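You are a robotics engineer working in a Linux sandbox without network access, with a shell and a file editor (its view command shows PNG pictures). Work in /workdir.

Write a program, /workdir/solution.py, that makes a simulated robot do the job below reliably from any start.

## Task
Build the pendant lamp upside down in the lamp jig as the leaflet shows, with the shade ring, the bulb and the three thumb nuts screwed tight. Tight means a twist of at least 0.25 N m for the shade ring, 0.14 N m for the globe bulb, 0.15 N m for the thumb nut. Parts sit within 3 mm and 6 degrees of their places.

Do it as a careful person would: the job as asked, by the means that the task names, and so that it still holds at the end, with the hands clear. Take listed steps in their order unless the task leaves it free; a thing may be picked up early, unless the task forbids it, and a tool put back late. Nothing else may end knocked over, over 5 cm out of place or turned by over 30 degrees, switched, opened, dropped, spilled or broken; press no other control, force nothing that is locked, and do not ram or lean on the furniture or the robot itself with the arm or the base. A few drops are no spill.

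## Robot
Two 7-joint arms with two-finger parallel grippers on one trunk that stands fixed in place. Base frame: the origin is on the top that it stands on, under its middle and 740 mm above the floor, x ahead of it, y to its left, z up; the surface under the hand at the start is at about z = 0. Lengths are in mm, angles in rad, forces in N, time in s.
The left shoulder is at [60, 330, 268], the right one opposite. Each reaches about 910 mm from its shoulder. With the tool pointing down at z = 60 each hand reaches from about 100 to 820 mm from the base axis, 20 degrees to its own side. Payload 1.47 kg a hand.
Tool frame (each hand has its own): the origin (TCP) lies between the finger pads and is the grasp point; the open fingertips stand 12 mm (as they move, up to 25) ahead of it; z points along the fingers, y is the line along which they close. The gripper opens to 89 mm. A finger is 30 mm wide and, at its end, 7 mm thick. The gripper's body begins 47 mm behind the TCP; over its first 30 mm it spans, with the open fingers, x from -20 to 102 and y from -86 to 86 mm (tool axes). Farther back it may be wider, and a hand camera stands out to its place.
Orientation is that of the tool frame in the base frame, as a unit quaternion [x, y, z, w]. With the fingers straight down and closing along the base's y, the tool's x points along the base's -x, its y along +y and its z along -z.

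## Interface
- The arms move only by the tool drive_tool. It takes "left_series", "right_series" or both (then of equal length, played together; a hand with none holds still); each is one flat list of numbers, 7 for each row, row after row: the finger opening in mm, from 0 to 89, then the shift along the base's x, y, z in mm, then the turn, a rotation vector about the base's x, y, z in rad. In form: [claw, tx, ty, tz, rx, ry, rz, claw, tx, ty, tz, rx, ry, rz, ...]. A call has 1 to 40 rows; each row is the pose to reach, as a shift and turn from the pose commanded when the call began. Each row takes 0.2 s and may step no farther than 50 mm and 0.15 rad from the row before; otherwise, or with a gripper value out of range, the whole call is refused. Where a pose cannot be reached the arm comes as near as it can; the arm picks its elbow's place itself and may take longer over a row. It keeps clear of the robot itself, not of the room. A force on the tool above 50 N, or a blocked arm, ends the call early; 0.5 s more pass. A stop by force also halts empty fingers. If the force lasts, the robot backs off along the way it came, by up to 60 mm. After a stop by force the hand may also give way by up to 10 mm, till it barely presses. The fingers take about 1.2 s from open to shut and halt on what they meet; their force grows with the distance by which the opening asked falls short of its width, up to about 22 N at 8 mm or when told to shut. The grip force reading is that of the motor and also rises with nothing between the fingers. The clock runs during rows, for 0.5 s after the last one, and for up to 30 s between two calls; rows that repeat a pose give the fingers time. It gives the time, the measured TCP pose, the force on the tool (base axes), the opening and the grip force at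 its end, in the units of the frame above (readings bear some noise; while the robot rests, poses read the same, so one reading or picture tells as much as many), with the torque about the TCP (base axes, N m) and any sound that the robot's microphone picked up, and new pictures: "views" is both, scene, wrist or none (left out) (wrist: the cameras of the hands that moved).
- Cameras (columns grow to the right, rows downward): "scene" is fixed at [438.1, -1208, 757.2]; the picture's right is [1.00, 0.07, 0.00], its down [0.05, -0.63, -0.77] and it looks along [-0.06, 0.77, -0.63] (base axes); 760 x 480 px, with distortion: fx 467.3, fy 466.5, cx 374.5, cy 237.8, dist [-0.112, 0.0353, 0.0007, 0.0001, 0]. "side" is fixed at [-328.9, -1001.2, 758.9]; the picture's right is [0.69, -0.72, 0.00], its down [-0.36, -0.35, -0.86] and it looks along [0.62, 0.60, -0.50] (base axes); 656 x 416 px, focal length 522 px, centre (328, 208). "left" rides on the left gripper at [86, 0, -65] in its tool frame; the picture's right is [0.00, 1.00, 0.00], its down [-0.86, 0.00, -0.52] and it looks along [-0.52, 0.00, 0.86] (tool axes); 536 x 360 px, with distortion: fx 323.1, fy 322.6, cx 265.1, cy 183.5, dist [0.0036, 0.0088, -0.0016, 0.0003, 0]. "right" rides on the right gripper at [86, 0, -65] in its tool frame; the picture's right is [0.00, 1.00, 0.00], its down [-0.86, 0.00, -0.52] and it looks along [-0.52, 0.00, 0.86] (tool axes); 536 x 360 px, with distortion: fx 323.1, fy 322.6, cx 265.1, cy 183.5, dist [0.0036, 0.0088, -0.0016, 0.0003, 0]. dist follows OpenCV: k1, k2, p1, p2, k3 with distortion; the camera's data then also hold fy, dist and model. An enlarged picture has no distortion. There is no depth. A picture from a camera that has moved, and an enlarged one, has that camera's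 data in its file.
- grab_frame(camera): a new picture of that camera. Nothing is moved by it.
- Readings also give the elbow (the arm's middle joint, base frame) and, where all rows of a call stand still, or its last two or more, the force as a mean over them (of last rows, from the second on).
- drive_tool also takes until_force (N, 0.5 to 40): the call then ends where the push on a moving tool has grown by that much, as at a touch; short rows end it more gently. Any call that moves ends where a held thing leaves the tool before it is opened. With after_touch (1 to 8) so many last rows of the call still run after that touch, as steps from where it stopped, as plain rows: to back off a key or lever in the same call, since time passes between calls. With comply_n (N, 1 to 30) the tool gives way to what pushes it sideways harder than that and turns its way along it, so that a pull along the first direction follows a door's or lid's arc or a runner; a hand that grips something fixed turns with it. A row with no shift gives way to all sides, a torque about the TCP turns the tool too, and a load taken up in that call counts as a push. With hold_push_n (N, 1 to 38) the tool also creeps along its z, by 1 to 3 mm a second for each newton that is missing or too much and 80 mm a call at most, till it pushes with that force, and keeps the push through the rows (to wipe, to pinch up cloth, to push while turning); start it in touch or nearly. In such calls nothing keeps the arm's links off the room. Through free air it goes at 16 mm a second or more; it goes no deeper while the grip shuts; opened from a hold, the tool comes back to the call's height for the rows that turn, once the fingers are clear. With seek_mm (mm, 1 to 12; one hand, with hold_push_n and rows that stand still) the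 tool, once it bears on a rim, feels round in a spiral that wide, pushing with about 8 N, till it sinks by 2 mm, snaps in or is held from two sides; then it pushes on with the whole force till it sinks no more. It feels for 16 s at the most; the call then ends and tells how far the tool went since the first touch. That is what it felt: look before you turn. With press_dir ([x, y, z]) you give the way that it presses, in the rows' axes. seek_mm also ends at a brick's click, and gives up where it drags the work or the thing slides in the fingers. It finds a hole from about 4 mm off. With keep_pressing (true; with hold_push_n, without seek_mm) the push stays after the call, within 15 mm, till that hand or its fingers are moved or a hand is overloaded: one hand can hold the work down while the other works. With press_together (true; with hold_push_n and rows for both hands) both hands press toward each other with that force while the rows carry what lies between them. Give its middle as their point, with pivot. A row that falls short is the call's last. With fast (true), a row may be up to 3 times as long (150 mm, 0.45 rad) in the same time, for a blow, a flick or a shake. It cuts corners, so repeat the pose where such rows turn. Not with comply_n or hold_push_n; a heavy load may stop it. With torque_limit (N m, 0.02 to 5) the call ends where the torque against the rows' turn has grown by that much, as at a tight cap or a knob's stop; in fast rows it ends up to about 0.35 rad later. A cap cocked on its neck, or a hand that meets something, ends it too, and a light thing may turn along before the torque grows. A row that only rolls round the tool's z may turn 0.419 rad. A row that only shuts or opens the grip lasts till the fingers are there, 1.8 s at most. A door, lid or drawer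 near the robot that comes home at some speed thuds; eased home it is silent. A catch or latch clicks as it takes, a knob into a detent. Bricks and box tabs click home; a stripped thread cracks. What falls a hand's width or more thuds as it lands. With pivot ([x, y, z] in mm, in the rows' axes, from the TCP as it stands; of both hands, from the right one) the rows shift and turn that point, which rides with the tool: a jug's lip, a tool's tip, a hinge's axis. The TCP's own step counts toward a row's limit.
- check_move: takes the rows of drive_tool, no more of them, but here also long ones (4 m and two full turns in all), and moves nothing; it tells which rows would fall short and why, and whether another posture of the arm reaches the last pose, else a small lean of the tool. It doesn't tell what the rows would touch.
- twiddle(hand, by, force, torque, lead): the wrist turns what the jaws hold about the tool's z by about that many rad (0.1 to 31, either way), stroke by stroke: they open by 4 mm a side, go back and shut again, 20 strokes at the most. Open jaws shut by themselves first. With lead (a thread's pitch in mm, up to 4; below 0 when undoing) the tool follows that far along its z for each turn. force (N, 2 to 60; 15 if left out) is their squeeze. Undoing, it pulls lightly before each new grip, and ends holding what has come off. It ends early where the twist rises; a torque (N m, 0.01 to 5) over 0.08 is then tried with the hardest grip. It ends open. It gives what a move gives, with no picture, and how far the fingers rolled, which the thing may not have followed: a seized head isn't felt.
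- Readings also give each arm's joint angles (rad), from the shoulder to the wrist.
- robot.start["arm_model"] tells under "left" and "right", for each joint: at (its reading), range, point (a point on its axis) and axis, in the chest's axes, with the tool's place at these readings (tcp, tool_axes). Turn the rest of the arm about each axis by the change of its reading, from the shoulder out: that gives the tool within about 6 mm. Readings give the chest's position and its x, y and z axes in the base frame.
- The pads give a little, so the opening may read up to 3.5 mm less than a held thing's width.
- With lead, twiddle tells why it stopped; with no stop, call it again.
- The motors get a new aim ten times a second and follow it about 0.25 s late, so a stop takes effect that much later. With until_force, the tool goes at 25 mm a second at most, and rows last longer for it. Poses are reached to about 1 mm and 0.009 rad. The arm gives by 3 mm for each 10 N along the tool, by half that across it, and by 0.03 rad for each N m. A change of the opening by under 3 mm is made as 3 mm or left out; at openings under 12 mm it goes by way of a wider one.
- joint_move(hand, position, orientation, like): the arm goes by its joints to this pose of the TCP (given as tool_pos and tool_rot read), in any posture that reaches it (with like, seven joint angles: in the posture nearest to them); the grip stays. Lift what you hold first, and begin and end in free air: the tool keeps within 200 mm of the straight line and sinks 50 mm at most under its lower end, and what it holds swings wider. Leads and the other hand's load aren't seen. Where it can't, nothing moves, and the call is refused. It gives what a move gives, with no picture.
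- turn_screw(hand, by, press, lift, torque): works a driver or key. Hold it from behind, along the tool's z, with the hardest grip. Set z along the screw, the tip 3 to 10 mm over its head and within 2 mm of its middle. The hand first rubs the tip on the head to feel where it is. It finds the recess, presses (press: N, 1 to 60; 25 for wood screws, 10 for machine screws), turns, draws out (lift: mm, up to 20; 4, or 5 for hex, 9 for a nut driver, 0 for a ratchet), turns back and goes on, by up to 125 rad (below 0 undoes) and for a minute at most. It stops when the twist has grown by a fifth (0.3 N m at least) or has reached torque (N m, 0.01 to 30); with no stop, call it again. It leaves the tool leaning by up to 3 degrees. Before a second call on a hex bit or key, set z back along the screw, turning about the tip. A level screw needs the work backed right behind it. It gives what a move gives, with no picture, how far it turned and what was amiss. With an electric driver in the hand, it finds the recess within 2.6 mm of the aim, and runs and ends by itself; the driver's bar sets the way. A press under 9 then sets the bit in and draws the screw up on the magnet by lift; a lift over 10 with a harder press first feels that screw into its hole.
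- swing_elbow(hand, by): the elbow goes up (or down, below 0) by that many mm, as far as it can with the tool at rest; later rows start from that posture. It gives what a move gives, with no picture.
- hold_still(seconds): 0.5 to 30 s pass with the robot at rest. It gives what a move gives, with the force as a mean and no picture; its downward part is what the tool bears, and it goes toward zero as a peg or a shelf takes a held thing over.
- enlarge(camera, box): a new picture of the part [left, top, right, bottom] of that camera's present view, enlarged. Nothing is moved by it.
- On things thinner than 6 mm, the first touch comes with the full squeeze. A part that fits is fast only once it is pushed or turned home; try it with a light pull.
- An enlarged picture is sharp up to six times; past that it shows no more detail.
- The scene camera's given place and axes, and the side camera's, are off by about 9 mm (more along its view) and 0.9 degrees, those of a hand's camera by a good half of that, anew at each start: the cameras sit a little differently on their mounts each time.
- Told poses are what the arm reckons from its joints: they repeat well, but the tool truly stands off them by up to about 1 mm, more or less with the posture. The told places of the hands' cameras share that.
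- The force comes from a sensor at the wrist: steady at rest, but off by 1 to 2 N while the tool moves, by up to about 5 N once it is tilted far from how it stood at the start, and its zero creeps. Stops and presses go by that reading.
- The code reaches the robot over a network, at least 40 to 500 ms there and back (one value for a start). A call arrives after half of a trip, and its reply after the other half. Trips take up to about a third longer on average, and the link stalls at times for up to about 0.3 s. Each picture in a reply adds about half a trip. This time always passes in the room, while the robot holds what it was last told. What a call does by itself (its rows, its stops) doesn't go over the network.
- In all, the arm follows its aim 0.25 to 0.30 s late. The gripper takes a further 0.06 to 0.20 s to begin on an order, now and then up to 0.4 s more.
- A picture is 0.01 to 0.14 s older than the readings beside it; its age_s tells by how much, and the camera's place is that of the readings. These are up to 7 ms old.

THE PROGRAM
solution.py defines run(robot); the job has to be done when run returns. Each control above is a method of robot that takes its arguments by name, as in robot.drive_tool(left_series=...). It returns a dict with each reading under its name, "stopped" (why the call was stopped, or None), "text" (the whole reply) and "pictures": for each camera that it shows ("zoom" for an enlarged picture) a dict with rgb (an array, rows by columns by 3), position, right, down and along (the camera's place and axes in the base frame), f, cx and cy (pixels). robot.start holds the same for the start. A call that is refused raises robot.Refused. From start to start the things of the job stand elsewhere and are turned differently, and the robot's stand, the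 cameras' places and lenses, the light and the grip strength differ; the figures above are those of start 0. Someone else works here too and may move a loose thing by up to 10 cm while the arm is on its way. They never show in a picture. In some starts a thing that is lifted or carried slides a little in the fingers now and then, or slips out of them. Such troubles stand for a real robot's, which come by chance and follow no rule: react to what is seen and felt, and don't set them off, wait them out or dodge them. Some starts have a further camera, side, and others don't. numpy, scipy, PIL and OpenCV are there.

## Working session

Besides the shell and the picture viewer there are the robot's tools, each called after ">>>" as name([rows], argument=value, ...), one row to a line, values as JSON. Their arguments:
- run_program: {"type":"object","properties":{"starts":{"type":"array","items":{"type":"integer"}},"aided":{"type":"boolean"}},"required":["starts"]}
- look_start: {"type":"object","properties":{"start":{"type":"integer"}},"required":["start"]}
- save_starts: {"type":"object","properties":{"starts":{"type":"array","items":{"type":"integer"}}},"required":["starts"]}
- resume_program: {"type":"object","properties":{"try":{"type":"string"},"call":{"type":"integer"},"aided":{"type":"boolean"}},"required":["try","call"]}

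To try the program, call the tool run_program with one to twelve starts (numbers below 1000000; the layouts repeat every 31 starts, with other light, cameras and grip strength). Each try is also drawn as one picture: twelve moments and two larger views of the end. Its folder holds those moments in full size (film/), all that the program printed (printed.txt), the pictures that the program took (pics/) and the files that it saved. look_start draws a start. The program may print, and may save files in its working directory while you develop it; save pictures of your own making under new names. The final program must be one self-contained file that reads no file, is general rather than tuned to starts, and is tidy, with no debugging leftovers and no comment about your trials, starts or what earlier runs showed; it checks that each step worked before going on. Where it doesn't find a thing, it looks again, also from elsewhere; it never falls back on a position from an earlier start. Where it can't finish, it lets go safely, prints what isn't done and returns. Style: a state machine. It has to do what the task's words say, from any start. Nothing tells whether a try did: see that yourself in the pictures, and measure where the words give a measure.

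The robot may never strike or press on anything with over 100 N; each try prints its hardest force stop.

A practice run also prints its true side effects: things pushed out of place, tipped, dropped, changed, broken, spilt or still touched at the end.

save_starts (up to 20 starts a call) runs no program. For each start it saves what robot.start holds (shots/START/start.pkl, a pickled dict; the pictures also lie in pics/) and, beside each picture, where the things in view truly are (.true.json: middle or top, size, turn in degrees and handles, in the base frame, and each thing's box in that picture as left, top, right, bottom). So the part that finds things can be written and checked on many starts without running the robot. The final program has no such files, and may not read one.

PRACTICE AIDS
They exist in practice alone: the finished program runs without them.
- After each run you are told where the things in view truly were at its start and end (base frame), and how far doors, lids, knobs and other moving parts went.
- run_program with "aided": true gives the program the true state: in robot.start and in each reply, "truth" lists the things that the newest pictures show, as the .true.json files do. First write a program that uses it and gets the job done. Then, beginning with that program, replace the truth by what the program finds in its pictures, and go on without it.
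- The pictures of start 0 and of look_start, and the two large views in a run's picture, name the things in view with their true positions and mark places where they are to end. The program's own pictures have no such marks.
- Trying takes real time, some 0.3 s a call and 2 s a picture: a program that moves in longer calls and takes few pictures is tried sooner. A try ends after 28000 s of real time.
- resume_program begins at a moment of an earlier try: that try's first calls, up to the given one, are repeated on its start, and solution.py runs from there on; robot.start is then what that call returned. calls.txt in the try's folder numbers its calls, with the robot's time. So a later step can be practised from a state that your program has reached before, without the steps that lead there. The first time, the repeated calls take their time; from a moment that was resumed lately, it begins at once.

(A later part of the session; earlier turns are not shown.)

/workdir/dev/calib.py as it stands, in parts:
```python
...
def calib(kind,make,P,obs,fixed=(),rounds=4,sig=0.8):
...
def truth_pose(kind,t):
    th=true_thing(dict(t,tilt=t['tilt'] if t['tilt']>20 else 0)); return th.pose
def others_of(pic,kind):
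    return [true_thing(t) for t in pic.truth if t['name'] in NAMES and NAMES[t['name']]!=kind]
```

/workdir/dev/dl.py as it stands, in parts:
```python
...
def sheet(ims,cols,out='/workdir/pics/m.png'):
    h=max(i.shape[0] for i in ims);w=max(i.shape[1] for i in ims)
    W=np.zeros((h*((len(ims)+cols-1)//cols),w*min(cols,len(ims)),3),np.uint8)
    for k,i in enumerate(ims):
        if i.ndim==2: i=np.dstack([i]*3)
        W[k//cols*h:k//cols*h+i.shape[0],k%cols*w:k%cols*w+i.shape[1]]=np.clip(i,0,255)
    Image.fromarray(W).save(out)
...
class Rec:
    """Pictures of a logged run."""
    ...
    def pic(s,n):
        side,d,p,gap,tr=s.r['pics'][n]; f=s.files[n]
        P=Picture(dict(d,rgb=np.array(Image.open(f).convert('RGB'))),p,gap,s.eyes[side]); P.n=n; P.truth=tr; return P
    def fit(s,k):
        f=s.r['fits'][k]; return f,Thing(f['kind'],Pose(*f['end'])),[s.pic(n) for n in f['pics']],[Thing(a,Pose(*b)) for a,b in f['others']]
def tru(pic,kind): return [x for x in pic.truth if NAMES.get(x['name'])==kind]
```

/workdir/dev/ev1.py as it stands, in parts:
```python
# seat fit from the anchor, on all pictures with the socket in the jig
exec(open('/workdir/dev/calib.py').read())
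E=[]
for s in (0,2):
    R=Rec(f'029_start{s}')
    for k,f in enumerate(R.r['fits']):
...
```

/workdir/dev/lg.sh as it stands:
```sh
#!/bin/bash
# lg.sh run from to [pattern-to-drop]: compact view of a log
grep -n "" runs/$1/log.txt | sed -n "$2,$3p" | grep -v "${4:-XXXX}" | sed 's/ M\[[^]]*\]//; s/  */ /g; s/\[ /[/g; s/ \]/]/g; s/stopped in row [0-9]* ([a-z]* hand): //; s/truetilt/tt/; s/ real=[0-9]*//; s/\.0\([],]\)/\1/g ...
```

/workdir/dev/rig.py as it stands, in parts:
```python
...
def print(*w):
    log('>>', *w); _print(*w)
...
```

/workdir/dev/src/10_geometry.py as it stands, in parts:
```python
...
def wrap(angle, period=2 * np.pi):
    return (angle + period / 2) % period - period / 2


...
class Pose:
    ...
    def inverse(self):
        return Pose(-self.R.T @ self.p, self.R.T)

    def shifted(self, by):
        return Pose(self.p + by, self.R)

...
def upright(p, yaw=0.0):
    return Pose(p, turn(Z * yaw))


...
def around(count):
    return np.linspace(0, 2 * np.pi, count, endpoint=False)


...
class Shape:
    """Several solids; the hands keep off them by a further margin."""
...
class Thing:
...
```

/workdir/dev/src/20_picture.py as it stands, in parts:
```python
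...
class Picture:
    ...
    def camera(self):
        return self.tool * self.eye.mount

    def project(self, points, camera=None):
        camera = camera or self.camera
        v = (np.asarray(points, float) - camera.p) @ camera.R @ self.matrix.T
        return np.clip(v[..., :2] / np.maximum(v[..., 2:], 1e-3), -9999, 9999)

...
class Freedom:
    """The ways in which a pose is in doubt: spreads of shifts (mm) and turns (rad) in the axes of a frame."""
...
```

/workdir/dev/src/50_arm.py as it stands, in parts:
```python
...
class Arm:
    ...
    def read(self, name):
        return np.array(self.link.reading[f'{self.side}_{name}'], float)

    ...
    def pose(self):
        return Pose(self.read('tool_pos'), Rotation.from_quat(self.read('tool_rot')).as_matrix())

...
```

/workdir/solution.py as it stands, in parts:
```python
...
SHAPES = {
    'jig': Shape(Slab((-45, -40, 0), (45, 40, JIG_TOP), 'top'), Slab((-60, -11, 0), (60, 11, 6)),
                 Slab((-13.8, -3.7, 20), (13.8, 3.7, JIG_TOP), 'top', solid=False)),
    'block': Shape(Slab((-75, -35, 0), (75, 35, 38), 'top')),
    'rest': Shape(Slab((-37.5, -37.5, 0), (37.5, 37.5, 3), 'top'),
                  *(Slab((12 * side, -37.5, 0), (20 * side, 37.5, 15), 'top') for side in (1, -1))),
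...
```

```bash
cd /workdir; for s in 0 2 9 10 17; do echo == $s; grep -n "tab \|^APPROACH\|sight@\|socket" runs/029_start$s/log.txt | cut -c1-170 | head -24; done
```

```text
== 0
23:   tab socket [ 387.2 -406.7    0.4] tilt 0.0 ERR [0.2 0.3 0.4] yawerr -41 truetilt 0
24:   have [('leaflet', 709, -189), ('shade', 529, 262), ('guard', 589, -637), ('block', 485, -310), ('jig', 405, -129), ('bulb', 309, -189), ('sleeve', 493, -91), ('coll
26:APPROACH t=48.2 real=315 right socket spot=None
30:   sight@41 40 [(0.36, 316), (0.33, 205), (0.26, 338)] moved [ 5.9 -4.2 -4.9] socket [ 357.5 -387.2   18.2] tilt 56.8 ERR [ 6.  -3.8 -4.8] yawerr -56 truetilt 0 
31:   tab socket [ 357.5 -387.2   18.2] tilt 56.8 ERR [ 6.  -3.8 -4.8] yawerr -56 truetilt 0
33:APPROACH t=81.6 real=451 right socket spot=None
35:   sight@43 40 [(0.45, 221), (0.13, 325), (0.15, 367)] moved [-7.1  3.8  6.7] socket [ 386.  -407.     2.1] tilt 0.0 ERR [-1.  -0.   2.1] yawerr -41 truetilt 0 
36:   tab socket [ 386.  -407.     2.1] tilt 0.0 ERR [-1.  -0.   2.1] yawerr -41 truetilt 0
38:APPROACH t=94.2 real=509 right socket spot=None
42:   sight@47 40 [(0.27, 324), (0.2, 204), (0.13, 314)] moved [ 2.3  1.9 -0.7] socket [ 388.3 -405.2    1.4] tilt 0.0 ERR [1.3 1.8 1.4] yawerr -41 truetilt 0 
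43:   tab socket [ 388.3 -405.2    1.4] tilt 0.0 ERR [1.3 1.8 1.4] yawerr 83 truetilt 0
52:   fit0@54 (0.42, 218) 0.42 moved [-0.2 -1.3 -0.5] socket [ 406.3 -131.1   98.3] tilt 1.0 ERR [-0.1  0.8  1.3] yawerr 76 truetilt 0 
55:   fit2@56 (0.42, 224) 0.43 moved [-0.2  0.4  0.2] socket [ 405.1 -129.1   70.6] tilt 0.3 ERR [-0.2  0.9  0.6] yawerr 77 truetilt 1 
63:   fit4@62 (0.48, 224) 0.48 moved [ 0.1 -0.3 -0.2] socket [ 404.3 -128.3   45.9] tilt 0.9 ERR [-0.3  1.   0.9] yawerr 77 truetilt 1 
70:   fit6@68 (0.46, 224) 0.46 moved [0. 0. 0.] socket [ 406.6 -129.5   45.8] tilt 0.3 ERR [-0.6  0.6  0.8] yawerr 77 truetilt 0 
77:   fit8@74 (0.47, 226) 0.47 moved [-0.1  0.1  0.1] socket [ 404.2 -130.9   45.9] tilt 0.6 ERR [-0.1  0.5  0.9] yawerr 78 truetilt 1 
84:   fit10@80 (0.45, 221) 0.45 moved [-0.1  0.1  0.1] socket [ 405.6 -128.5   46.1] tilt 0.3 ERR [-0.6  0.7  1.1] yawerr 77 truetilt 1 
91:   fit12@86 (0.47, 223) 0.47 moved [0.1 0.2 0.1] socket [ 405.1 -129.8   46. ] tilt 0.4 ERR [0.2 0.8 1. ] yawerr 81 truetilt 1 
97:   fit14@91 (0.46, 222) 0.47 moved [ 0.1 -0.2 -0.1] socket [ 404.4 -128.6   46. ] tilt 0.5 ERR [-0.4  1.   1. ] yawerr 81 truetilt 1 
101:   fit16@94 (0.44, 217) 0.43 moved [-0.3  0.6  0.4] socket [ 406.1 -132.1   46.3] tilt 1.6 ERR [-0.4  1.3  1.3] yawerr 80 truetilt 0 
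103:>> INSERT: the socket does not go on
108:   fit18@97 (0.43, 216) 0.43 moved [ 0. -0. -0.] socket [ 404.7 -129.2  100.6] tilt 0.6 ERR [0.1 1.3 1.6] yawerr 80 truetilt 2 
111:   fit20@99 (0.41, 218) 0.42 moved [-0.  -0.2 -0.1] socket [ 405.3 -129.2   70.6] tilt 0.3 ERR [0.2 1.5 1.6] yawerr 78 truetilt 1 
119:   fit22@105 (0.45, 221) 0.46 moved [-0.  -0.1 -0.1] socket [ 406.1 -128.6   46. ] tilt 0.4 ERR [-0.1  1.1  1. ] yawerr 78 truetilt 1 
== 2
23:   tab socket [ 511.4 -193.5   -1. ] tilt 0.0 ERR [-0.6  0.5 -1. ] yawerr 22 truetilt 0
24:   have [('leaflet', 713, -154), ('shade', 540, 258), ('guard', 508, -580), ('block', 483, -310), ('jig', 405, -130), ('bulb', 386, -399), ('sleeve', 313, -227), ('col
26:APPROACH t=50.1 real=331 left socket spot=None
29:   sight@40 40 [(0.36, 311), (0.14, 265), (0.23, 307)] moved [  5.7   0.3 -11.6] socket [ 560.2 -185.7   12.1] tilt 59.0 ERR [  5.2   0.9 -12.7] yawerr 33 truetilt 0 
30:   tab socket [ 560.2 -185.7   12.1] tilt 59.0 ERR [  5.2   0.9 -12.7] yawerr 33 truetilt 0
32:APPROACH t=79.4 real=441 left socket spot=None
34:   sight@42 40 [(0.26, 329), (0.27, 312), (0.17, 339)] moved [-4.1  0.7 14.4] socket [ 513.  -192.4    1.9] tilt 0.0 ERR [1.  1.6 1.9] yawerr 22 truetilt 0 
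35:   tab socket [ 513.  -192.4    1.9] tilt 0.0 ERR [1.  1.6 1.9] yawerr 22 truetilt 0
37:APPROACH t=88.4 real=487 left socket spot=None
41:   sight@46 40 [(0.28, 331), (0.3, 206), (0.16, 277)] moved [ 0.1  1.2 -1. ] socket [ 513.1 -191.3    1. ] tilt 0.0 ERR [1.1 2.7 1. ] yawerr 22 truetilt 0 
42:   tab socket [ 513.1 -191.3    1. ] tilt 0.0 ERR [1.1 2.7 1. ] yawerr 38 truetilt 0
51:   fit0@53 (0.4, 203) 0.5 moved [-1.1  1.7 -3. ] socket [ 404.5 -132.8   96.2] tilt 3.1 ERR [0.7 2.  1.1] yawerr 1 truetilt 0 
54:   fit2@55 (0.55, 207) 0.54 moved [ 0.4 -0.3 -0.3] socket [ 405.8 -129.    69.4] tilt 0.3 ERR [1.  2.8 1.4] yawerr 1 truetilt 3 
63:   fit4@62 (0.49, 136) 0.49 moved [ 0.8 -1.2 -0.6] socket [ 405.7 -128.9   16. ] tilt 0.6 ERR [-0.   1.7  0. ] yawerr 2 truetilt 2 
67:   height socket 16.8
71:   fit7@66 (0.55, 336) 0.55 moved [0.8 0.7 2. ] socket [ 406.5 -128.2   18. ] tilt 0.1 ERR [0.5 2.  3. ] yawerr 1 truetilt 0 
72:   height socket 17.9
74:APPROACH t=130.2 real=719 left sleeve spot=None
77:   sight@69 40 [(0.48, 355)] moved [ 2.9 -0.   3.2] sleeve [ 315.4 -227.2    0.9] tilt 0.0 ERR [ 1.4 -0.2  0.9] truetilt 0 
88:   fit9@77 (0.57, 313) 0.57 moved [-0.9  0.1  0.9] socket [ 405.6 -127.8   18.9] tilt 0.0 ERR [-0.4  2.2  3.9] yawerr 1 truetilt 0 
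91:   fit11@79 (0.56, 468) 0.55 moved [ 0.3 -0.5 -1.1] socket [ 405.9 -128.3   17.8] tilt 0.0 ERR [-0.1  1.7  2.8] yawerr 1 truetilt 0 
102:   fit13@88 (0.51, 43) 0.53 moved [ 0.   0.4 -1.8] socket [ 405.9 -127.9   16. ] tilt 0.0 ERR [0.9 1.1 1. ] yawerr 1 truetilt 0 
107:   fit14@91 (0.46, 213) 0.45 moved [0.1 1.  1.4] socket [ 406.  -126.8   17.4] tilt 0.0 ERR [1.  2.2 2.4] yawerr 1 truetilt 0 
111:APPROACH t=172.1 real=936 left collar spot=None
== 9
23:   tab socket [ 510.9 -185.4    5.4] tilt 56.8 ERR [-2.   5.   2.3] truetilt 55
24:   have [('leaflet', 724, -123), ('shade', 476, 241), ('guard', 400, -482), ('block', 475, -262), ('jig', 406, -130), ('bulb', 263, -362), ('sleeve', 485, -69), ('coll
26:APPROACH t=46.9 real=316 right socket spot=None
30:   sight@41 40 [(0.44, 364), (0.43, 363), (0.26, 283)] moved [ 2.  -4.8 -1. ] socket [ 513.6 -190.9    3.4] tilt 55.4 ERR [0.  0.2 1.4] truetilt 55 
31:   tab socket [ 513.6 -190.9    3.4] tilt 55.4 ERR [0.  0.2 1.4] truetilt 55
41:   fit0@49 (0.45, 200) 0.46 moved [-0.8 -0.1  0. ] socket [ 405.9 -130.3   99.4] tilt 1.0 ERR [-0.6  0.5  0.4] yawerr 25 truetilt 0 
44:   fit2@51 (0.47, 199) 0.48 moved [-0.1 -0.1 -0. ] socket [ 405.2 -130.    70. ] tilt 0.5 ERR [-1.2  0.9  1. ] yawerr 24 truetilt 1 
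52:   fit4@57 (0.48, 199) 0.48 moved [ 1.  -0.3 -0.5] socket [ 404.1 -128.9   45.2] tilt 1.8 ERR [-0.4  0.6  0.2] yawerr 24 truetilt 1 
59:   fit6@63 (0.47, 199) 0.48 moved [-1.   0.3  0.5] socket [ 408.3 -130.    45.6] tilt 2.4 ERR [-0.8  0.6  0.6] yawerr 21 truetilt 1 
65:   fit8@68 (0.51, 197) 0.5 moved [ 0.1 -0.1 -0.1] socket [ 403.5 -130.3   45.7] tilt 0.2 ERR [-1.3 -0.2  0.7] yawerr 20 truetilt 2 
72:   fit10@74 (0.47, 199) 0.53 moved [-0.3 -0.7 -0. ] socket [ 406.5 -128.2   45.4] tilt 0.9 ERR [-1.1  0.3  0.4] yawerr 8 truetilt 1 
79:   fit12@80 (0.55, 184) 0.55 moved [ 0.6 -0.  -0.2] socket [ 405.4 -131.2   43.4] tilt 0.8 ERR [-0.   0.4  0.4] yawerr 8 truetilt 2 
86:   fit14@86 (0.57, 178) 0.56 moved [-0.5  0.2  0.2] socket [ 405.8 -129.2   43.5] tilt 1.0 ERR [-0.1 -0.1  0.5] yawerr 8 truetilt 1 
93:   fit16@92 (0.55, 178) 0.55 moved [ 0.4 -0.1 -0.1] socket [ 405.5 -131.2   43.7] tilt 0.6 ERR [-0.  -0.3  0.7] yawerr 7 truetilt 2 
95:>> INSERT: the socket does not go on
100:   fit18@95 (0.54, 200) 0.54 moved [-0.  0. -0.] socket [ 405.8 -130.1   99.7] tilt 0.5 ERR [-0.6  0.1 -0.3] yawerr 7 truetilt 1 
103:   fit20@97 (0.53, 200) 0.54 moved [-0.1 -0.   0.1] socket [ 405.3 -129.3   69.9] tilt 0.3 ERR [-0.8  0.4 -0.1] yawerr 7 truetilt 1 
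111:   fit22@103 (0.55, 176) 0.55 moved [-0.1  0.   0.1] socket [ 405.2 -129.    43.1] tilt 0.5 ERR [-0.8 -0.4  0.1] yawerr 8 truetilt 1 
119:   fit24@110 (0.53, 177) 0.53 moved [ 0.3 -0.  -0.1] socket [ 405.  -129.9   43.6] tilt 0.8 ERR [-1.2  0.3  0.6] yawerr 8 truetilt 2 
126:   fit26@116 (0.54, 174) 0.54 moved [-0.  0.  0.] socket [ 404.9 -130.1   43.1] tilt 0.5 ERR [-0.5  0.   0.1] yawerr 8 truetilt 1 
133:   fit28@122 (0.53, 177) 0.53 moved [ 0.1 -0.  -0. ] socket [ 405.1 -128.2   43.3] tilt 0.4 ERR [-0.6 -0.2  0.3] yawerr 7 truetilt 1 
140:   fit30@128 (0.54, 178) 0.54 moved [ 0. -0.  0.] socket [ 405.1 -130.8   43.3] tilt 0.5 ERR [-0.3  0.5  0.3] yawerr 7 truetilt 1 
147:   fit32@134 (0.53, 177) 0.53 moved [-0.2  0.1  0.1] socket [ 405.1 -129.2   43.2] tilt 0.4 ERR [-1.2  0.   0.2] yawerr 7 truetilt 1 
154:   fit34@140 (0.54, 177) 0.53 moved [ 0.1 -0.  -0. ] socket [ 405.2 -130.2   43.5] tilt 0.3 ERR [-0.9  0.5  0.5] yawerr 7 truetilt 1 
== 10
23:   tab socket [ 482.5 -182.1   25.6] tilt 92.9 ERR [ 0.8 -0.4 -0. ] truetilt 94
24:   have [('leaflet', 719, -169), ('shade', 480, 237), ('guard', 516, -562), ('block', 488, -314), ('jig', 406, -130), ('bulb', 361, -397), ('sleeve', 441, 38), ('colla
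26:APPROACH t=60.9 real=378 right socket spot=[295.4 194.7  26.9]
30:   sight@41 40 [(0.44, 289), (0.23, 313)] moved [-0.6  1.   2.5] socket [ 481.7 -181.7   30.4] tilt 95.6 ERR [0.2 0.6 2.4] truetilt 94 
31:   tab socket [ 481.7 -181.7   30.4] tilt 95.6 ERR [0.2 0.6 2.4] truetilt 94
37:>> GRIP: the fingers do not get to the socket
47:   sight@56 40 [(0.47, 1049)] moved [ 0.9 -0.4 -2.9] socket [ 482.6 -181.9   24.8] tilt 92.6 ERR [ 1.   0.2 -0.5] truetilt 94 
48:   sight@56 40 [(0.62, 722)] moved [0.9 1.4 1.6] sleeve [441.5  39.2  -0.5] tilt 0.0 ERR [ 2.5  1.2 -0.5] truetilt 0 
49:   sight@56 40 [(0.7, 695)] moved [-0.1  0.7 -0.1] collar [ 303.6 -275.6   -0.3] tilt 0.0 ERR [-0.4  1.4 -0.3] truetilt 0 
50:   sight@56 40 [(0.58, 963)] moved [-0.8  0.9 -0.9] washer [263.1 -97.1  14.2] tilt 0.0 ERR [ 2.1  0.9 -0.8] truetilt 0 
51:   sight@56 40 [(0.51, 468)] moved [-3.4  1.9 -1.2] bulb [ 398.1 -412.    12.8] tilt 80.9 ERR [-1.4  0.6 -0.6] truetilt 79 
52:   sight@56 40 [(0.6, 442)] moved [-0.1  0.5  0.8] nut [ 530.5 -136.     0.6] tilt 0.0 ERR [1.5 0.  0.6] truetilt 0 
53:   have [('leaflet', 719, -169), ('shade', 480, 237), ('guard', 516, -562), ('block', 488, -314), ('jig', 406, -130), ('bulb', 358, -396), ('sleeve', 442, 39), ('colla
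55:APPROACH t=122.1 real=644 right socket spot=[295.4 194.7  26.9]
58:   sight@59 40 [(0.5, 296)] moved [-0.7 -0.5  2.1] socket [ 481.8 -182.7   28. ] tilt 93.8 ERR [ 0.3 -0.4  1.6] truetilt 94 
59:   tab socket [ 481.8 -182.7   28. ] tilt 93.8 ERR [ 0.3 -0.4  1.6] truetilt 94
72:   fit0@70 (0.41, 268) 0.41 moved [ 0.6 -0.6 -1.6] socket [295.4 194.1  80.5] tilt 95.5 ERR [-1.   0.7  1.6] truetilt 95 
79:   sight@77 60 [(0.5, 302)] moved [ 3.1 -3.2  3.2] socket [299.5 190.5  29.8] tilt 94.7 ERR [0.  1.1 1.6] truetilt 95 
81:APPROACH t=176.9 real=907 right socket spot=None
84:   sight@80 40 [(0.54, 347)] moved [ 0.4 -0.5  0.2] socket [299.7 190.3  29.1] tilt 93.7 ERR [0.4 0.6 1.8] truetilt 95 
85:   tab socket [299.7 190.3  29.1] tilt 93.7 ERR [0.4 0.6 1.8] truetilt 95
96:   fit1@88 (0.44, 206) 0.45 moved [-0.5  0.4  0. ] socket [ 407.4 -128.9   99.4] tilt 1.2 ERR [-0.5 -0.4  1.4] yawerr 0 truetilt 2 
99:   fit3@90 (0.51, 206) 0.5 moved [-0.   0.1  0. ] socket [ 406.7 -127.8   70.8] tilt 0.5 ERR [-0.6  0.9  1.8] yawerr -0 truetilt 3 
107:   fit5@96 (0.4, 134) 0.41 moved [-0.  -0.1  0.2] socket [ 407.4 -127.3   17.4] tilt 2.3 ERR [0.9 0.3 1.3] yawerr 1 truetilt 2 
== 17
23:   tab socket [257.  -99.    0.5] tilt 0.0 ERR [ 1.  -0.   0.5] yawerr -28 truetilt 0
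24:   have [('leaflet', 719, -165), ('shade', 523, 283), ('guard', 597, -540), ('block', 484, -311), ('jig', 405, -131), ('bulb', 285, -301), ('sleeve', 390, -247), ('col
26:APPROACH t=55.4 real=360 left socket spot=None
29:   sight@40 40 [(0.3, 209), (0.3, 322), (0.25, 337)] moved [1.5 1.  0.4] socket [258.5 -98.    0.9] tilt 0.0 ERR [2.5 1.  0.9] yawerr -28 truetilt 0 
30:   tab socket [258.5 -98.    0.9] tilt 0.0 ERR [2.5 1.  0.9] yawerr 36 truetilt 0
39:   fit0@47 (0.47, 214) 0.47 moved [-0.7 -0.6 -0.4] socket [ 406.8 -133.3   99.1] tilt 1.6 ERR [-0.2  1.8  0.1] yawerr 28 truetilt 0 
42:   fit2@49 (0.46, 219) 0.46 moved [ 0. -0.  0.] socket [ 405.5 -130.    70.9] tilt 0.4 ERR [ 0.2 -0.   0.9] yawerr 27 truetilt 1 
50:   fit4@55 (0.44, 215) 0.44 moved [ 0.1 -0.1  0. ] socket [ 405.4 -131.1   45.6] tilt 0.3 ERR [-0.4  0.2  0.6] yawerr 28 truetilt 2 
56:   fit6@60 (0.45, 214) 0.46 moved [ 0.  -0.1 -0. ] socket [ 405.9 -130.7   45.7] tilt 0.4 ERR [0.2 0.6 0.7] yawerr 27 truetilt 2 
63:   fit8@66 (0.48, 215) 0.47 moved [-0.1  0.1  0.1] socket [ 403.8 -130.2   45.6] tilt 0.5 ERR [-0.3  0.3  0.6] yawerr 26 truetilt 2 
70:   fit10@72 (0.44, 214) 0.45 moved [0. 0. 0.] socket [ 404.9 -128.3   45.5] tilt 0.6 ERR [-0.6  0.6  0.5] yawerr 26 truetilt 2 
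77:   fit12@78 (0.47, 226) 0.48 moved [-0.4  0.4  0.1] socket [ 403.9 -128.3   45.7] tilt 1.1 ERR [-1.   1.8  0.7] yawerr 27 truetilt 1 
84:   fit14@84 (0.46, 223) 0.47 moved [ 0.4 -0.5 -0.2] socket [ 404.2 -128.5   45.5] tilt 1.4 ERR [-1.   1.6  0.4] yawerr 26 truetilt 1 
91:   fit16@90 (0.45, 216) 0.44 moved [0.  0.  0.1] socket [ 406.4 -133.3   45.7] tilt 1.6 ERR [-0.   1.1  0.7] yawerr 26 truetilt 1 
93:>> INSERT: the socket does not go on
98:   fit18@93 (0.47, 217) 0.48 moved [-0.1  0.1 -0. ] socket [ 405.9 -130.5   99.8] tilt 0.8 ERR [-0.6  0.9 -0.2] yawerr 26 truetilt 1 
101:   fit20@95 (0.46, 218) 0.47 moved [-0.   0.   0.1] socket [ 403.7 -130.2   70. ] tilt 0.6 ERR [-0.9  0.5  1. ] yawerr 27 truetilt 2 
109:   fit22@101 (0.46, 226) 0.46 moved [-0.4  0.5  0.2] socket [ 403.9 -128.3   45.8] tilt 1.1 ERR [-1.4  2.   0.7] yawerr 26 truetilt 2 
116:   fit24@107 (0.44, 210) 0.44 moved [ 0.5 -0.5 -0.1] socket [ 407.8 -131.7   45.8] tilt 1.1 ERR [-0.5  1.2  0.8] yawerr 26 truetilt 0 
123:   fit26@113 (0.46, 207) 0.45 moved [ 0.1 -0.1 -0.1] socket [ 403.9 -130.1   45.8] tilt 0.2 ERR [-0.3  0.8  0.8] yawerr 26 truetilt 1 
130:   fit28@119 (0.42, 207) 0.41 moved [-0.1  0.2  0.1] socket [ 406.3 -128.5   45.8] tilt 0.3 ERR [-1.   1.3  0.8] yawerr 27 truetilt 1 
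137:   fit30@125 (0.46, 209) 0.47 moved [-0.   0.1 -0. ] socket [ 403.8 -130.7   45.8] tilt 1.0 ERR [-0.6  1.6  0.8] yawerr 27 truetilt 1 
144:   fit32@131 (0.46, 208) 0.46 moved [ 0.2 -0.3 -0.1] socket [ 404.  -130.1   45.8] tilt 0.3 ERR [-1.1  1.2  0.8] yawerr 28 truetilt 0 
151:   fit34@137 (0.45, 207) 0.45 moved [-0.1  0.1  0.1] socket [ 405.6 -131.7   45.8] tilt 1.3 ERR [-0.8  1.3  0.8] yawerr 27 truetilt 0 
```

```bash
cd /workdir; cat > dev/ev2.py <<'E'
exec(open('/workdir/dev/calib.py').read())
ims=[]
for s,ns in ((0,(41,47,54,56)),(2,(40,46,53,55)),(17,(40,47,49)),(9,(49,51)),(10,(88,90))):
    R=Rec(f'029_start{s}')
    for n in ns:
        P=R.pic(n); tr=tru(P,'socket')[0]; t=Thing('socket',truth_pose('socket',tr))
        uv=P.project(t.pose((0,0,35))); a=np.round(uv-(50,55)).astype(int).clip(0)
        im=cv2.resize(np.clip(P.rgb[a[1]:a[1]+110,a[0]:a[0]+100]*1.5,0,255).astype(np.uint8),None,fx=3,fy=3,interpolation=cv2.INTER_CUBIC)[::-1,::-1].copy()
        v=t.pose.inverse()(P.camera.p); cv2.putText(im,f'{s}/{n} az{np.degrees(np.arctan2(v[1],v[0]))%180:.0f} el{np.degrees(np.arctan2(v[2]-15,np.hypot(*v[:2]))):.0f} d{np.linalg.norm(v):.0f}',(3,14),0,0.5,(0,255,0),1)
        ims.append(im)
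sheet(ims,5)
E
python3 dev/ev2.py
```

```text
(no output)
```

View /workdir/pics/m.png

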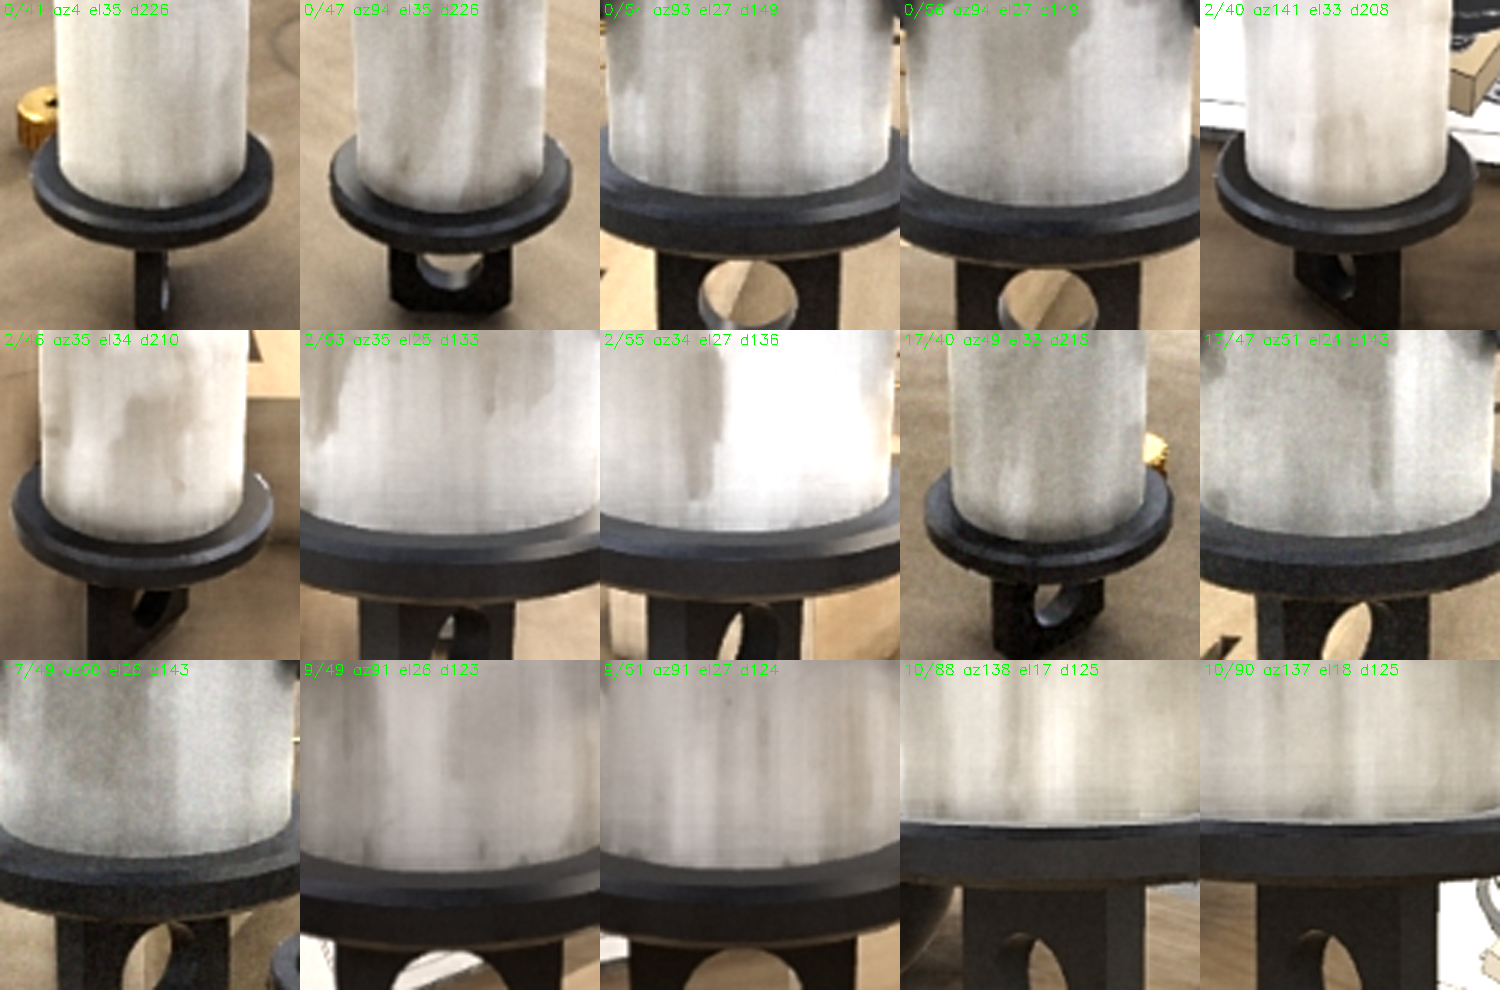

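```bash
cd /workdir; cat > dev/ev2.py <<'E'
exec(open('/workdir/dev/calib.py').read())
BODY,TABS=(Shape(s) for s in SHAPES['socket'].solids)
def turn_tab2(socket,pictures,others):
    fits=[]
    for yaw in around(12)/2:
        tab=Thing('tab',socket.pose*upright((0,0,0),yaw),TABS)
        fits.append(fit(tab,pictures,Freedom(tab.pose,(0.4,0.4,0.4),(0,0,0.12)),[Thing('body',socket.pose,BODY),*others]))
    return fits
rng=np.random.default_rng(1)
for s,ns in ((0,(41,47,54,56,97)),(2,(40,46,53,55)),(17,(40,47,49,93)),(9,(49,51,95)),(10,(88,90))):
    R=Rec(f'029_start{s}')
    for n in ns:
        P=R.pic(n); tr=tru(P,'socket')[0]; t=Thing('socket',truth_pose('socket',tr)); T=t.pose
        oth=others_of(P,'socket'); t0=time.time()
        t.pose=(T*upright((0,0,0),rng.uniform(0,3))).shifted(rng.normal(0,1.5,3))
        b=Thing('b',t.pose,BODY); frame=upright(T((0,0,70)))
        t.pose,q,c=fit(b,[P],Freedom(frame,(2,2,2),(0.02,0.02,0) if P.opening<50 else (0,0,0)),oth)
        F=turn_tab2(t,[P],oth); F.sort(key=lambda f:-f[1])
        ye=lambda p:round(float(wrap(np.degrees(p.yaw-T.yaw),180)),1)
        t.pose=t.pose*upright((0,0,0),(t.pose.inverse()*F[0][0]).yaw)
        p2,q2,c2=fit(t,[P],Freedom(frame,(1,1,1),(0.01,0.01,0.05)),oth)
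        v=T.inverse()(P.camera.p)
        print(s,n,'az',round(np.degrees(np.arctan2(v[1],v[0]))%180),'body',round(q,2),[(ye(f[0]),round(f[1],2)) for f in F[:5]],'final',ye(p2),round(q2,2),(p2((0,0,51))-tr['centre']).round(1),'tilt',round(np.degrees(p2.tilt),1),tr['tilt'],round(time.time()-t0,1))
E
python3 dev/ev2.py
```

```text
0 41 az 4 body 0.63 [(4.9, 0.63), (4.5, 0.63), (4.4, 0.63), (4.5, 0.62), (4.2, 0.62)] final 3.8 0.62 [-0.   0.5  0.3] tilt 0.7 0 0.6
0 47 az 94 body 0.54 [(-1.3, 0.62), (2.7, 0.61), (1.3, 0.61), (-0.3, 0.61), (-24.8, 0.44)] final -0.7 0.56 [-0.2  0.   0.1] tilt 0.5 0 0.6
0 54 az 93 body 0.6 [(-0.7, 0.59), (-0.1, 0.58), (-0.6, 0.58), (-2.0, 0.57), (-2.0, 0.57)] final -0.7 0.59 [ 0.1 -1.   0.8] tilt 1.0 0 0.7
0 56 az 94 body 0.63 [(0.0, 0.57), (-0.4, 0.56), (-1.1, 0.56), (-1.7, 0.56), (-1.6, 0.56)] final -0.5 0.59 [ 0.4 -1.1 -0.1] tilt 0.1 1 0.6
0 97 az 93 body 0.61 [(0.7, 0.6), (0.5, 0.58), (-0.2, 0.57), (-0.9, 0.57), (-1.3, 0.57)] final -0.1 0.6 [ 0.6 -1.   0.7] tilt 1.2 2 0.6
2 40 az 141 body 0.56 [(-0.2, 0.4), (-0.3, 0.4), (-0.2, 0.4), (25.1, 0.29), (48.0, 0.29)] final 0.1 0.5 [ 0.6  0.8 -0.2] tilt 0.6 0 0.6
2 46 az 35 body 0.59 [(-0.5, 0.39), (0.0, 0.38), (-0.4, 0.38), (-0.1, 0.38), (-25.7, 0.28)] final -0.8 0.53 [ 1.1  0.6 -0.1] tilt 0.5 0 0.7
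2 53 az 35 body 0.54 [(0.5, 0.47), (0.8, 0.46), (0.6, 0.46), (0.6, 0.46), (0.7, 0.46)] final 0.5 0.49 [0.6 0.  0.2] tilt 0.9 0 0.7
2 55 az 34 body 0.59 [(0.4, 0.48), (0.6, 0.48), (0.4, 0.47), (0.7, 0.47), (-25.0, 0.3)] final 0.6 0.52 [1.8 1.5 0.7] tilt 2.1 3 0.7
17 40 az 49 body 0.57 [(2.1, 0.57), (1.7, 0.57), (2.4, 0.57), (2.1, 0.57), (50.1, 0.42)] final 2.1 0.56 [ 0.1 -0.  -0.4] tilt 0.5 0 0.7
17 47 az 51 body 0.58 [(0.9, 0.53), (0.8, 0.53), (0.9, 0.52), (0.6, 0.52), (-33.0, 0.33)] final 0.7 0.55 [ 0.2  0.5 -0.1] tilt 1.3 0 0.8
17 49 az 50 body 0.58 [(0.4, 0.52), (0.1, 0.51), (0.2, 0.51), (0.1, 0.51), (-33.6, 0.34)] final 0.2 0.54 [ 0.8 -1.2  0.6] tilt 0.3 1 0.9
17 93 az 50 body 0.58 [(0.4, 0.56), (0.6, 0.56), (0.7, 0.56), (-24.7, 0.34), (-34.1, 0.34)] final 0.4 0.57 [-0.1 -0.2 -0.4] tilt 0.3 1 0.8
9 49 az 91 body 0.56 [(-3.1, 0.53), (-3.7, 0.52), (-3.0, 0.52), (-3.7, 0.52), (-3.4, 0.52)] final -3.3 0.54 [ 0.4 -0.4  0.1] tilt 1.1 0 0.7
9 51 az 91 body 0.58 [(-2.3, 0.53), (-2.2, 0.52), (-1.3, 0.52), (-3.3, 0.52), (-3.5, 0.52)] final -2.7 0.55 [-0.   0.3  0.7] tilt 0.6 1 0.7
9 95 az 90 body 0.61 [(-2.6, 0.54), (-3.0, 0.54), (-1.5, 0.54), (-3.5, 0.54), (-3.5, 0.54)] final -3.1 0.57 [ 0.1 -0.  -0.5] tilt 0.5 1 0.7
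10 88 az 138 body 0.37 [(0.1, 0.47), (0.2, 0.46), (0.2, 0.46), (-0.0, 0.46), (42.6, 0.27)] final 0.2 0.43 [0.3 0.9 1.3] tilt 1.2 2 0.8
10 90 az 137 body 0.42 [(-0.6, 0.49), (-0.8, 0.49), (-0.8, 0.49), (-1.1, 0.48), (24.3, 0.29)] final -0.6 0.46 [0.2 1.8 1.7] tilt 1.7 3 0.8
```

```bash
cd /workdir; dev/lg.sh 029_start10 26 46; echo; dev/lg.sh 029_start10 55 72; grep -h "sight@" runs/029_start*/log.txt | awk '{print $0}' | sed 's/  */ /g' | grep -v socket | cut -c1-150 | head -50
```

```text
26:APPROACH t=60.9 right socket spot=[295.4 194.7 26.9]
27: #38 86.4 joint l p[459.1,350.8,370.2] F[0.5,0.3,-0.1] g88.8 
28: #39 88.3 drive r p[276.2,-666.9,370.1] F[-0.3,0,-0.3] g55.9 
29: #40 94.9 joint r p[557.2,-220.7,112.1] F[-0.4,0.3,-0.7] g55.9 
30: sight@41 40 [(0.44, 289), (0.23, 313)] moved [-0.6 1. 2.5] socket [481.7 -181.7 30.4] tilt 95.6 ERR [0.2 0.6 2.4] tt 94 
31: tab socket [481.7 -181.7 30.4] tilt 95.6 ERR [0.2 0.6 2.4] tt 94
32:GRIP t=94.9 
33: #42 97.8 drive r p[560,-219.8,104] F[0.2,-0.1,0.1] g55.9 
34: #43 101.3 driveF r p[557.4,-220.1,55.1] F[0,-0.2,-0.2] g55.9 
35: #44 103.4 driveF r p[557.7,-219.7,41.2] F[-0.8,-0.2,-0.4] g55.9 TOUCH
36: #45 104.8 driveF r p[558.1,-220,41.2] F[-0.3,-0.1,0.1] g55.9 TOUCH
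37:>> GRIP: the fingers do not get to the socket
38:RECOVER t=104.8 
39: #46 106.6 drive r p[560.8,-222.5,121.6] F[-0.4,0,-0.3] g55.9 
40:SEARCH t=106.6 
41: #47 108.5 drive r p[560.6,-222.5,120.3] F[-0.4,-0.1,-0.2] g88.8 
42: #48 110.4 joint r p[500.1,-204.2,330.1] F[-0.2,0.2,-0.6] g88.8 
43: #49 111.9 joint r p[500.3,-203.8,329.8] F[-0.1,0,-0.7] g88.8 
44: #51 115.3 joint r p[500.5,-204,329.7] F[-0.3,0.3,-0.2] g88.8 
45: #53 118.7 joint r p[499.8,-203.8,329.9] F[-0.3,0.3,-0.5] g88.8 
46: #55 122.1 joint r p[499.9,-203.9,329.7] F[-0.2,-0.2,-0.1] g88.8 

55:APPROACH t=122.1 right socket spot=[295.4 194.7 26.9]
56: #57 130.2 drive r p[499.9,-203.9,329.6] F[-0.2,0,-0.1] g55.9 
57: #58 136.8 joint r p[574,-256.5,102.5] F[-0.5,-0.2,-0.1] g55.9 
58: sight@59 40 [(0.5, 296)] moved [-0.7 -0.5 2.1] socket [481.8 -182.7 28.] tilt 93.8 ERR [0.3 -0.4 1.6] tt 94 
59: tab socket [481.8 -182.7 28.] tilt 93.8 ERR [0.3 -0.4 1.6] tt 94
60:GRIP t=136.8 
61: #60 139.3 drive r p[572.6,-253.3,95.2] F[-0.3,0.3,-0.1] g55.9 
62: #61 142.8 driveF r p[563,-234.9,51.7] F[-0.1,-0.1,-0.2] g55.9 
63: #62 145.1 driveF r p[558.7,-224.7,34.9] F[-0.5,0.2,1.3] g55.9 TOUCH
64: #63 146.3 driveF r p[558.7,-224.9,34.9] F[-0.9,-0.3,1] g55.9 TOUCH
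65: #64 148.2 drive r p[559.6,-225.7,34.7] F[-0.1,-0.1,0] g38.0 
66: #65 150.4 drive r p[559.2,-224.6,74.9] F[-0.1,0,-1.7] g38.0 
67:SET_ASIDE t=150.4 
68: #66 152.9 drive r p[559,-224.3,270.5] F[-0.9,-0.6,-1.7] g38.0 
69: #67 155.6 joint r p[459.9,-330.2,350.6] F[0.5,-0.1,-1.7] g38.0 
70: #68 160.9 joint r p[230.4,133.7,267.1] F[-0.3,0.3,-1.9] g38.0 
71: #69 162.8 drive r p[230.1,133.6,86.3] F[-0.3,0.1,-1.3] g38.0 
72: fit0@70 (0.41, 268) 0.41 moved [0.6 -0.6 -1.6] socket [295.4 194.1 80.5] tilt 95.5 ERR [-1. 0.7 1.6] tt 95 
 sight@203 40 [(0.59, 915)] moved [ 0.5 -0.9 -0. ] sleeve [493.1 -91.9 -1.2] tilt 0.0 ERR [ 1.1 0.1 -1.2] truetilt 0 
 sight@203 40 [(0.66, 694)] moved [ 0.9 -0.1 1.1] collar [ 132.6 -181.2 -1. ] tilt 0.0 ERR [ 0.6 0.8 -1. ] truetilt 0 
 sight@203 40 [(0.57, 980)] moved [0.5 0.7 0. ] washer [384.5 -11.1 12.8] tilt 0.0 ERR [ 0.5 -0.1 -2.2] truetilt 0 
 sight@203 40 [(0.57, 1027)] moved [0.2 1. 0.4] ring [241.1 95.6 0. ] tilt 0.0 ERR [0.1 0.6 0. ] truetilt 0 
 sight@203 40 [(0.56, 464)] moved [ 0. -0.9 -0.2] bulb [ 344.3 -164.2 10.1] tilt 78.7 ERR [-0.1 -1.3 -1.7] truetilt 79 
 sight@203 40 [(0.59, 363)] moved [ 0.2 -0.7 0.3] nut [ 346. -131.4 -0.4] tilt 0.0 ERR [ 1. -0.4 -0.4] truetilt 0 
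 sight@203 40 [(0.59, 284)] moved [-0.4 -0.6 1. ] nut [ 482.8 -175.9 -0.2] tilt 0.0 ERR [-0.2 0.1 -0.2] truetilt 0 
 sight@327 40 [(0.55, 355)] moved [-0.6 0.2 2.3] sleeve [492.5 -91.7 1. ] tilt 0.0 ERR [0.5 0.3 1. ] truetilt 0 
 sight@353 40 [(0.58, 343)] moved [-0.7 -0.2 0.8] collar [ 131.9 -181.3 -0.2] tilt 0.0 ERR [-0.1 0.7 -0.2] truetilt 0 
 sight@375 40 [(0.56, 325)] moved [-1. -0.8 2.1] washer [383.5 -11.9 14.9] tilt 0.0 ERR [-0.5 -0.9 -0.1] truetilt 0 
 sight@389 60 [(0.56, 326)] moved [ 1.4 -0.3 -0.1] washer [361.4 122.6 -0.1] tilt 0.0 ERR [ 0.4 -0.4 -0.1] truetilt 0 
 sight@394 40 [(0.71, 158)] moved [-2.5 -0.7 5.6] bulb [ 341. -165.1 12.6] tilt 74.6 ERR [-2.7 -2. 3.7] truetilt 79 
 sight@410 60 [(0.65, 165)] moved [ 0.4 -2.7 4.7] bulb [ 180.1 -202.4 13.1] tilt 74.7 ERR [-0.6 3.1 4.2] truetilt 79 
 sight@413 40 [(0.58, 147)] moved [-2. 0.1 1.3] nut [ 343.9 -131.2 0.9] tilt 0.0 ERR [-1.1 -0.2 0.9] truetilt 0 
 sight@429 60 [(0.59, 147)] moved [-0. 0.7 0.8] nut [200. -36.4 0.8] tilt 0.0 ERR [-1. -0.4 0.8] truetilt 0 
 sight@434 40 [(0.6, 147)] moved [-0.6 -0.2 0.6] nut [ 482.3 -176.1 0.4] tilt 0.0 ERR [-0.7 -0.1 0.4] truetilt 0 
 sight@450 60 [(0.59, 147)] moved [-0.1 -0.4 0.5] nut [459.9 82.6 0.5] tilt 0.0 ERR [-0.1 -0.4 0.5] truetilt 0 
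 sight@453 40 [(0.68, 256)] moved [-0.1 -0.2 -1.1] shade [529.2 261.6 -1.5] tilt 0.0 ERR [-0.8 0.6 -1.5] yawerr -1 truetilt 0 
 sight@478 40 [(0.55, 326)] moved [-0.3 -0.1 -0.4] washer [361.1 122.5 -0.5] tilt 0.0 ERR [ 0.1 -0.5 -0.5] truetilt 0 
 sight@572 40 [(0.5, 338)] moved [-0.2 0.2 1. ] ring [241. 95.8 1.1] tilt 0.0 ERR [-0. 0.8 1.1] truetilt 0 
 sight@56 40 [(0.62, 722)] moved [0.9 1.4 1.6] sleeve [441.5 39.2 -0.5] tilt 0.0 ERR [ 2.5 1.2 -0.5] truetilt 0 
 sight@56 40 [(0.7, 695)] moved [-0.1 0.7 -0.1] collar [ 303.6 -275.6 -0.3] tilt 0.0 ERR [-0.4 1.4 -0.3] truetilt 0 
 sight@56 40 [(0.58, 963)] moved [-0.8 0.9 -0.9] washer [263.1 -97.1 14.2] tilt 0.0 ERR [ 2.1 0.9 -0.8] truetilt 0 
 sight@56 40 [(0.51, 468)] moved [-3.4 1.9 -1.2] bulb [ 398.1 -412. 12.8] tilt 80.9 ERR [-1.4 0.6 -0.6] truetilt 79 
 sight@56 40 [(0.6, 442)] moved [-0.1 0.5 0.8] nut [ 530.5 -136. 0.6] tilt 0.0 ERR [1.5 0. 0.6] truetilt 0 
 sight@204 40 [(0.59, 721)] moved [ 1.1 0.2 -0.8] sleeve [ 390.8 -246.7 -1.5] tilt 0.0 ERR [ 0.8 -0.7 -1.5] truetilt 0 
 sight@204 40 [(0.65, 467)] moved [1.9 0.3 2.7] bulb [ 300.6 -260.2 9.6] tilt 76.1 ERR [ 0.3 -1.7 -0.3] truetilt 79 
 sight@69 40 [(0.48, 355)] moved [ 2.9 -0. 3.2] sleeve [ 315.4 -227.2 0.9] tilt 0.0 ERR [ 1.4 -0.2 0.9] truetilt 0 
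 sight@94 40 [(0.64, 340)] moved [1.6 1.4 1.1] collar [163.2 19.9 -0.4] tilt 0.0 ERR [ 0.2 -0.1 -0.4] truetilt 0 
 sight@128 40 [(0.54, 325)] moved [0.1 0.5 3.2] washer [386.2 -6.5 15. ] tilt 0.0 ERR [ 0.2 -0.5 -0. ] truetilt 0 
 sight@142 60 [(0.53, 326)] moved [ 1.4 -0.3 -0. ] washer [381.4 119.3 -0. ] tilt 0.0 ERR [ 0.4 0.3 -0. ] truetilt 0 
 sight@145 40 [(0.52, 338)] moved [1.8 0.2 2.2] ring [515.8 -28.4 1.6] tilt 0.0 ERR [0.8 0.6 1.6] truetilt 0 
 sight@159 60 [(0.51, 338)] moved [ 0.1 -1.3 2. ] ring [480.1 78.2 2. ] tilt 0.0 ERR [ 0.1 -0.8 2. ] truetilt 0 
 sight@162 40 [(0.64, 254)] moved [0.6 0.6 0.6] shade [540.4 258.7 -0.4] tilt 0.0 ERR [ 0.4 0.7 -0.4] yawerr -0 truetilt 0 
 sight@186 40 [(0.53, 326)] moved [ 0.2 -0. 0.2] washer [381.6 119.2 0.2] tilt 0.0 ERR [0.6 0.2 0.2] truetilt 0 
 sight@206 40 [(0.69, 839)] moved [-1.3 0. -1. ] collar [158.5 38. -2.3] tilt 0.0 ERR [ 0.5 -0. -2.3] truetilt 0 
 sight@206 40 [(0.65, 867)] moved [-0.2 -1.2 0.5] shade [475.5 239.7 -0.1] tilt 0.0 ERR [ 0.5 -0.3 -0.1] yawerr -0 truetilt 0 
 sight@206 40 [(0.6, 798)] moved [ 0.3 -0.9 -1.4] washer [381. 40.1 12.3] tilt 0.0 ERR [ 1. 0.1 -2.7] truetilt 0 
 sight@206 40 [(0.57, 982)] moved [-0.3 -0.5 0.2] ring [331.6 -89.9 -0.3] tilt 0.0 ERR [ 0.6 0.1 -0.3] truetilt 0 
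 sight@206 40 [(0.54, 296)] moved [-0.3 1.7 0. ] nut [229.9 -51. -0.4] tilt 0.0 ERR [ 0.9 2. -0.4] truetilt 0 
```

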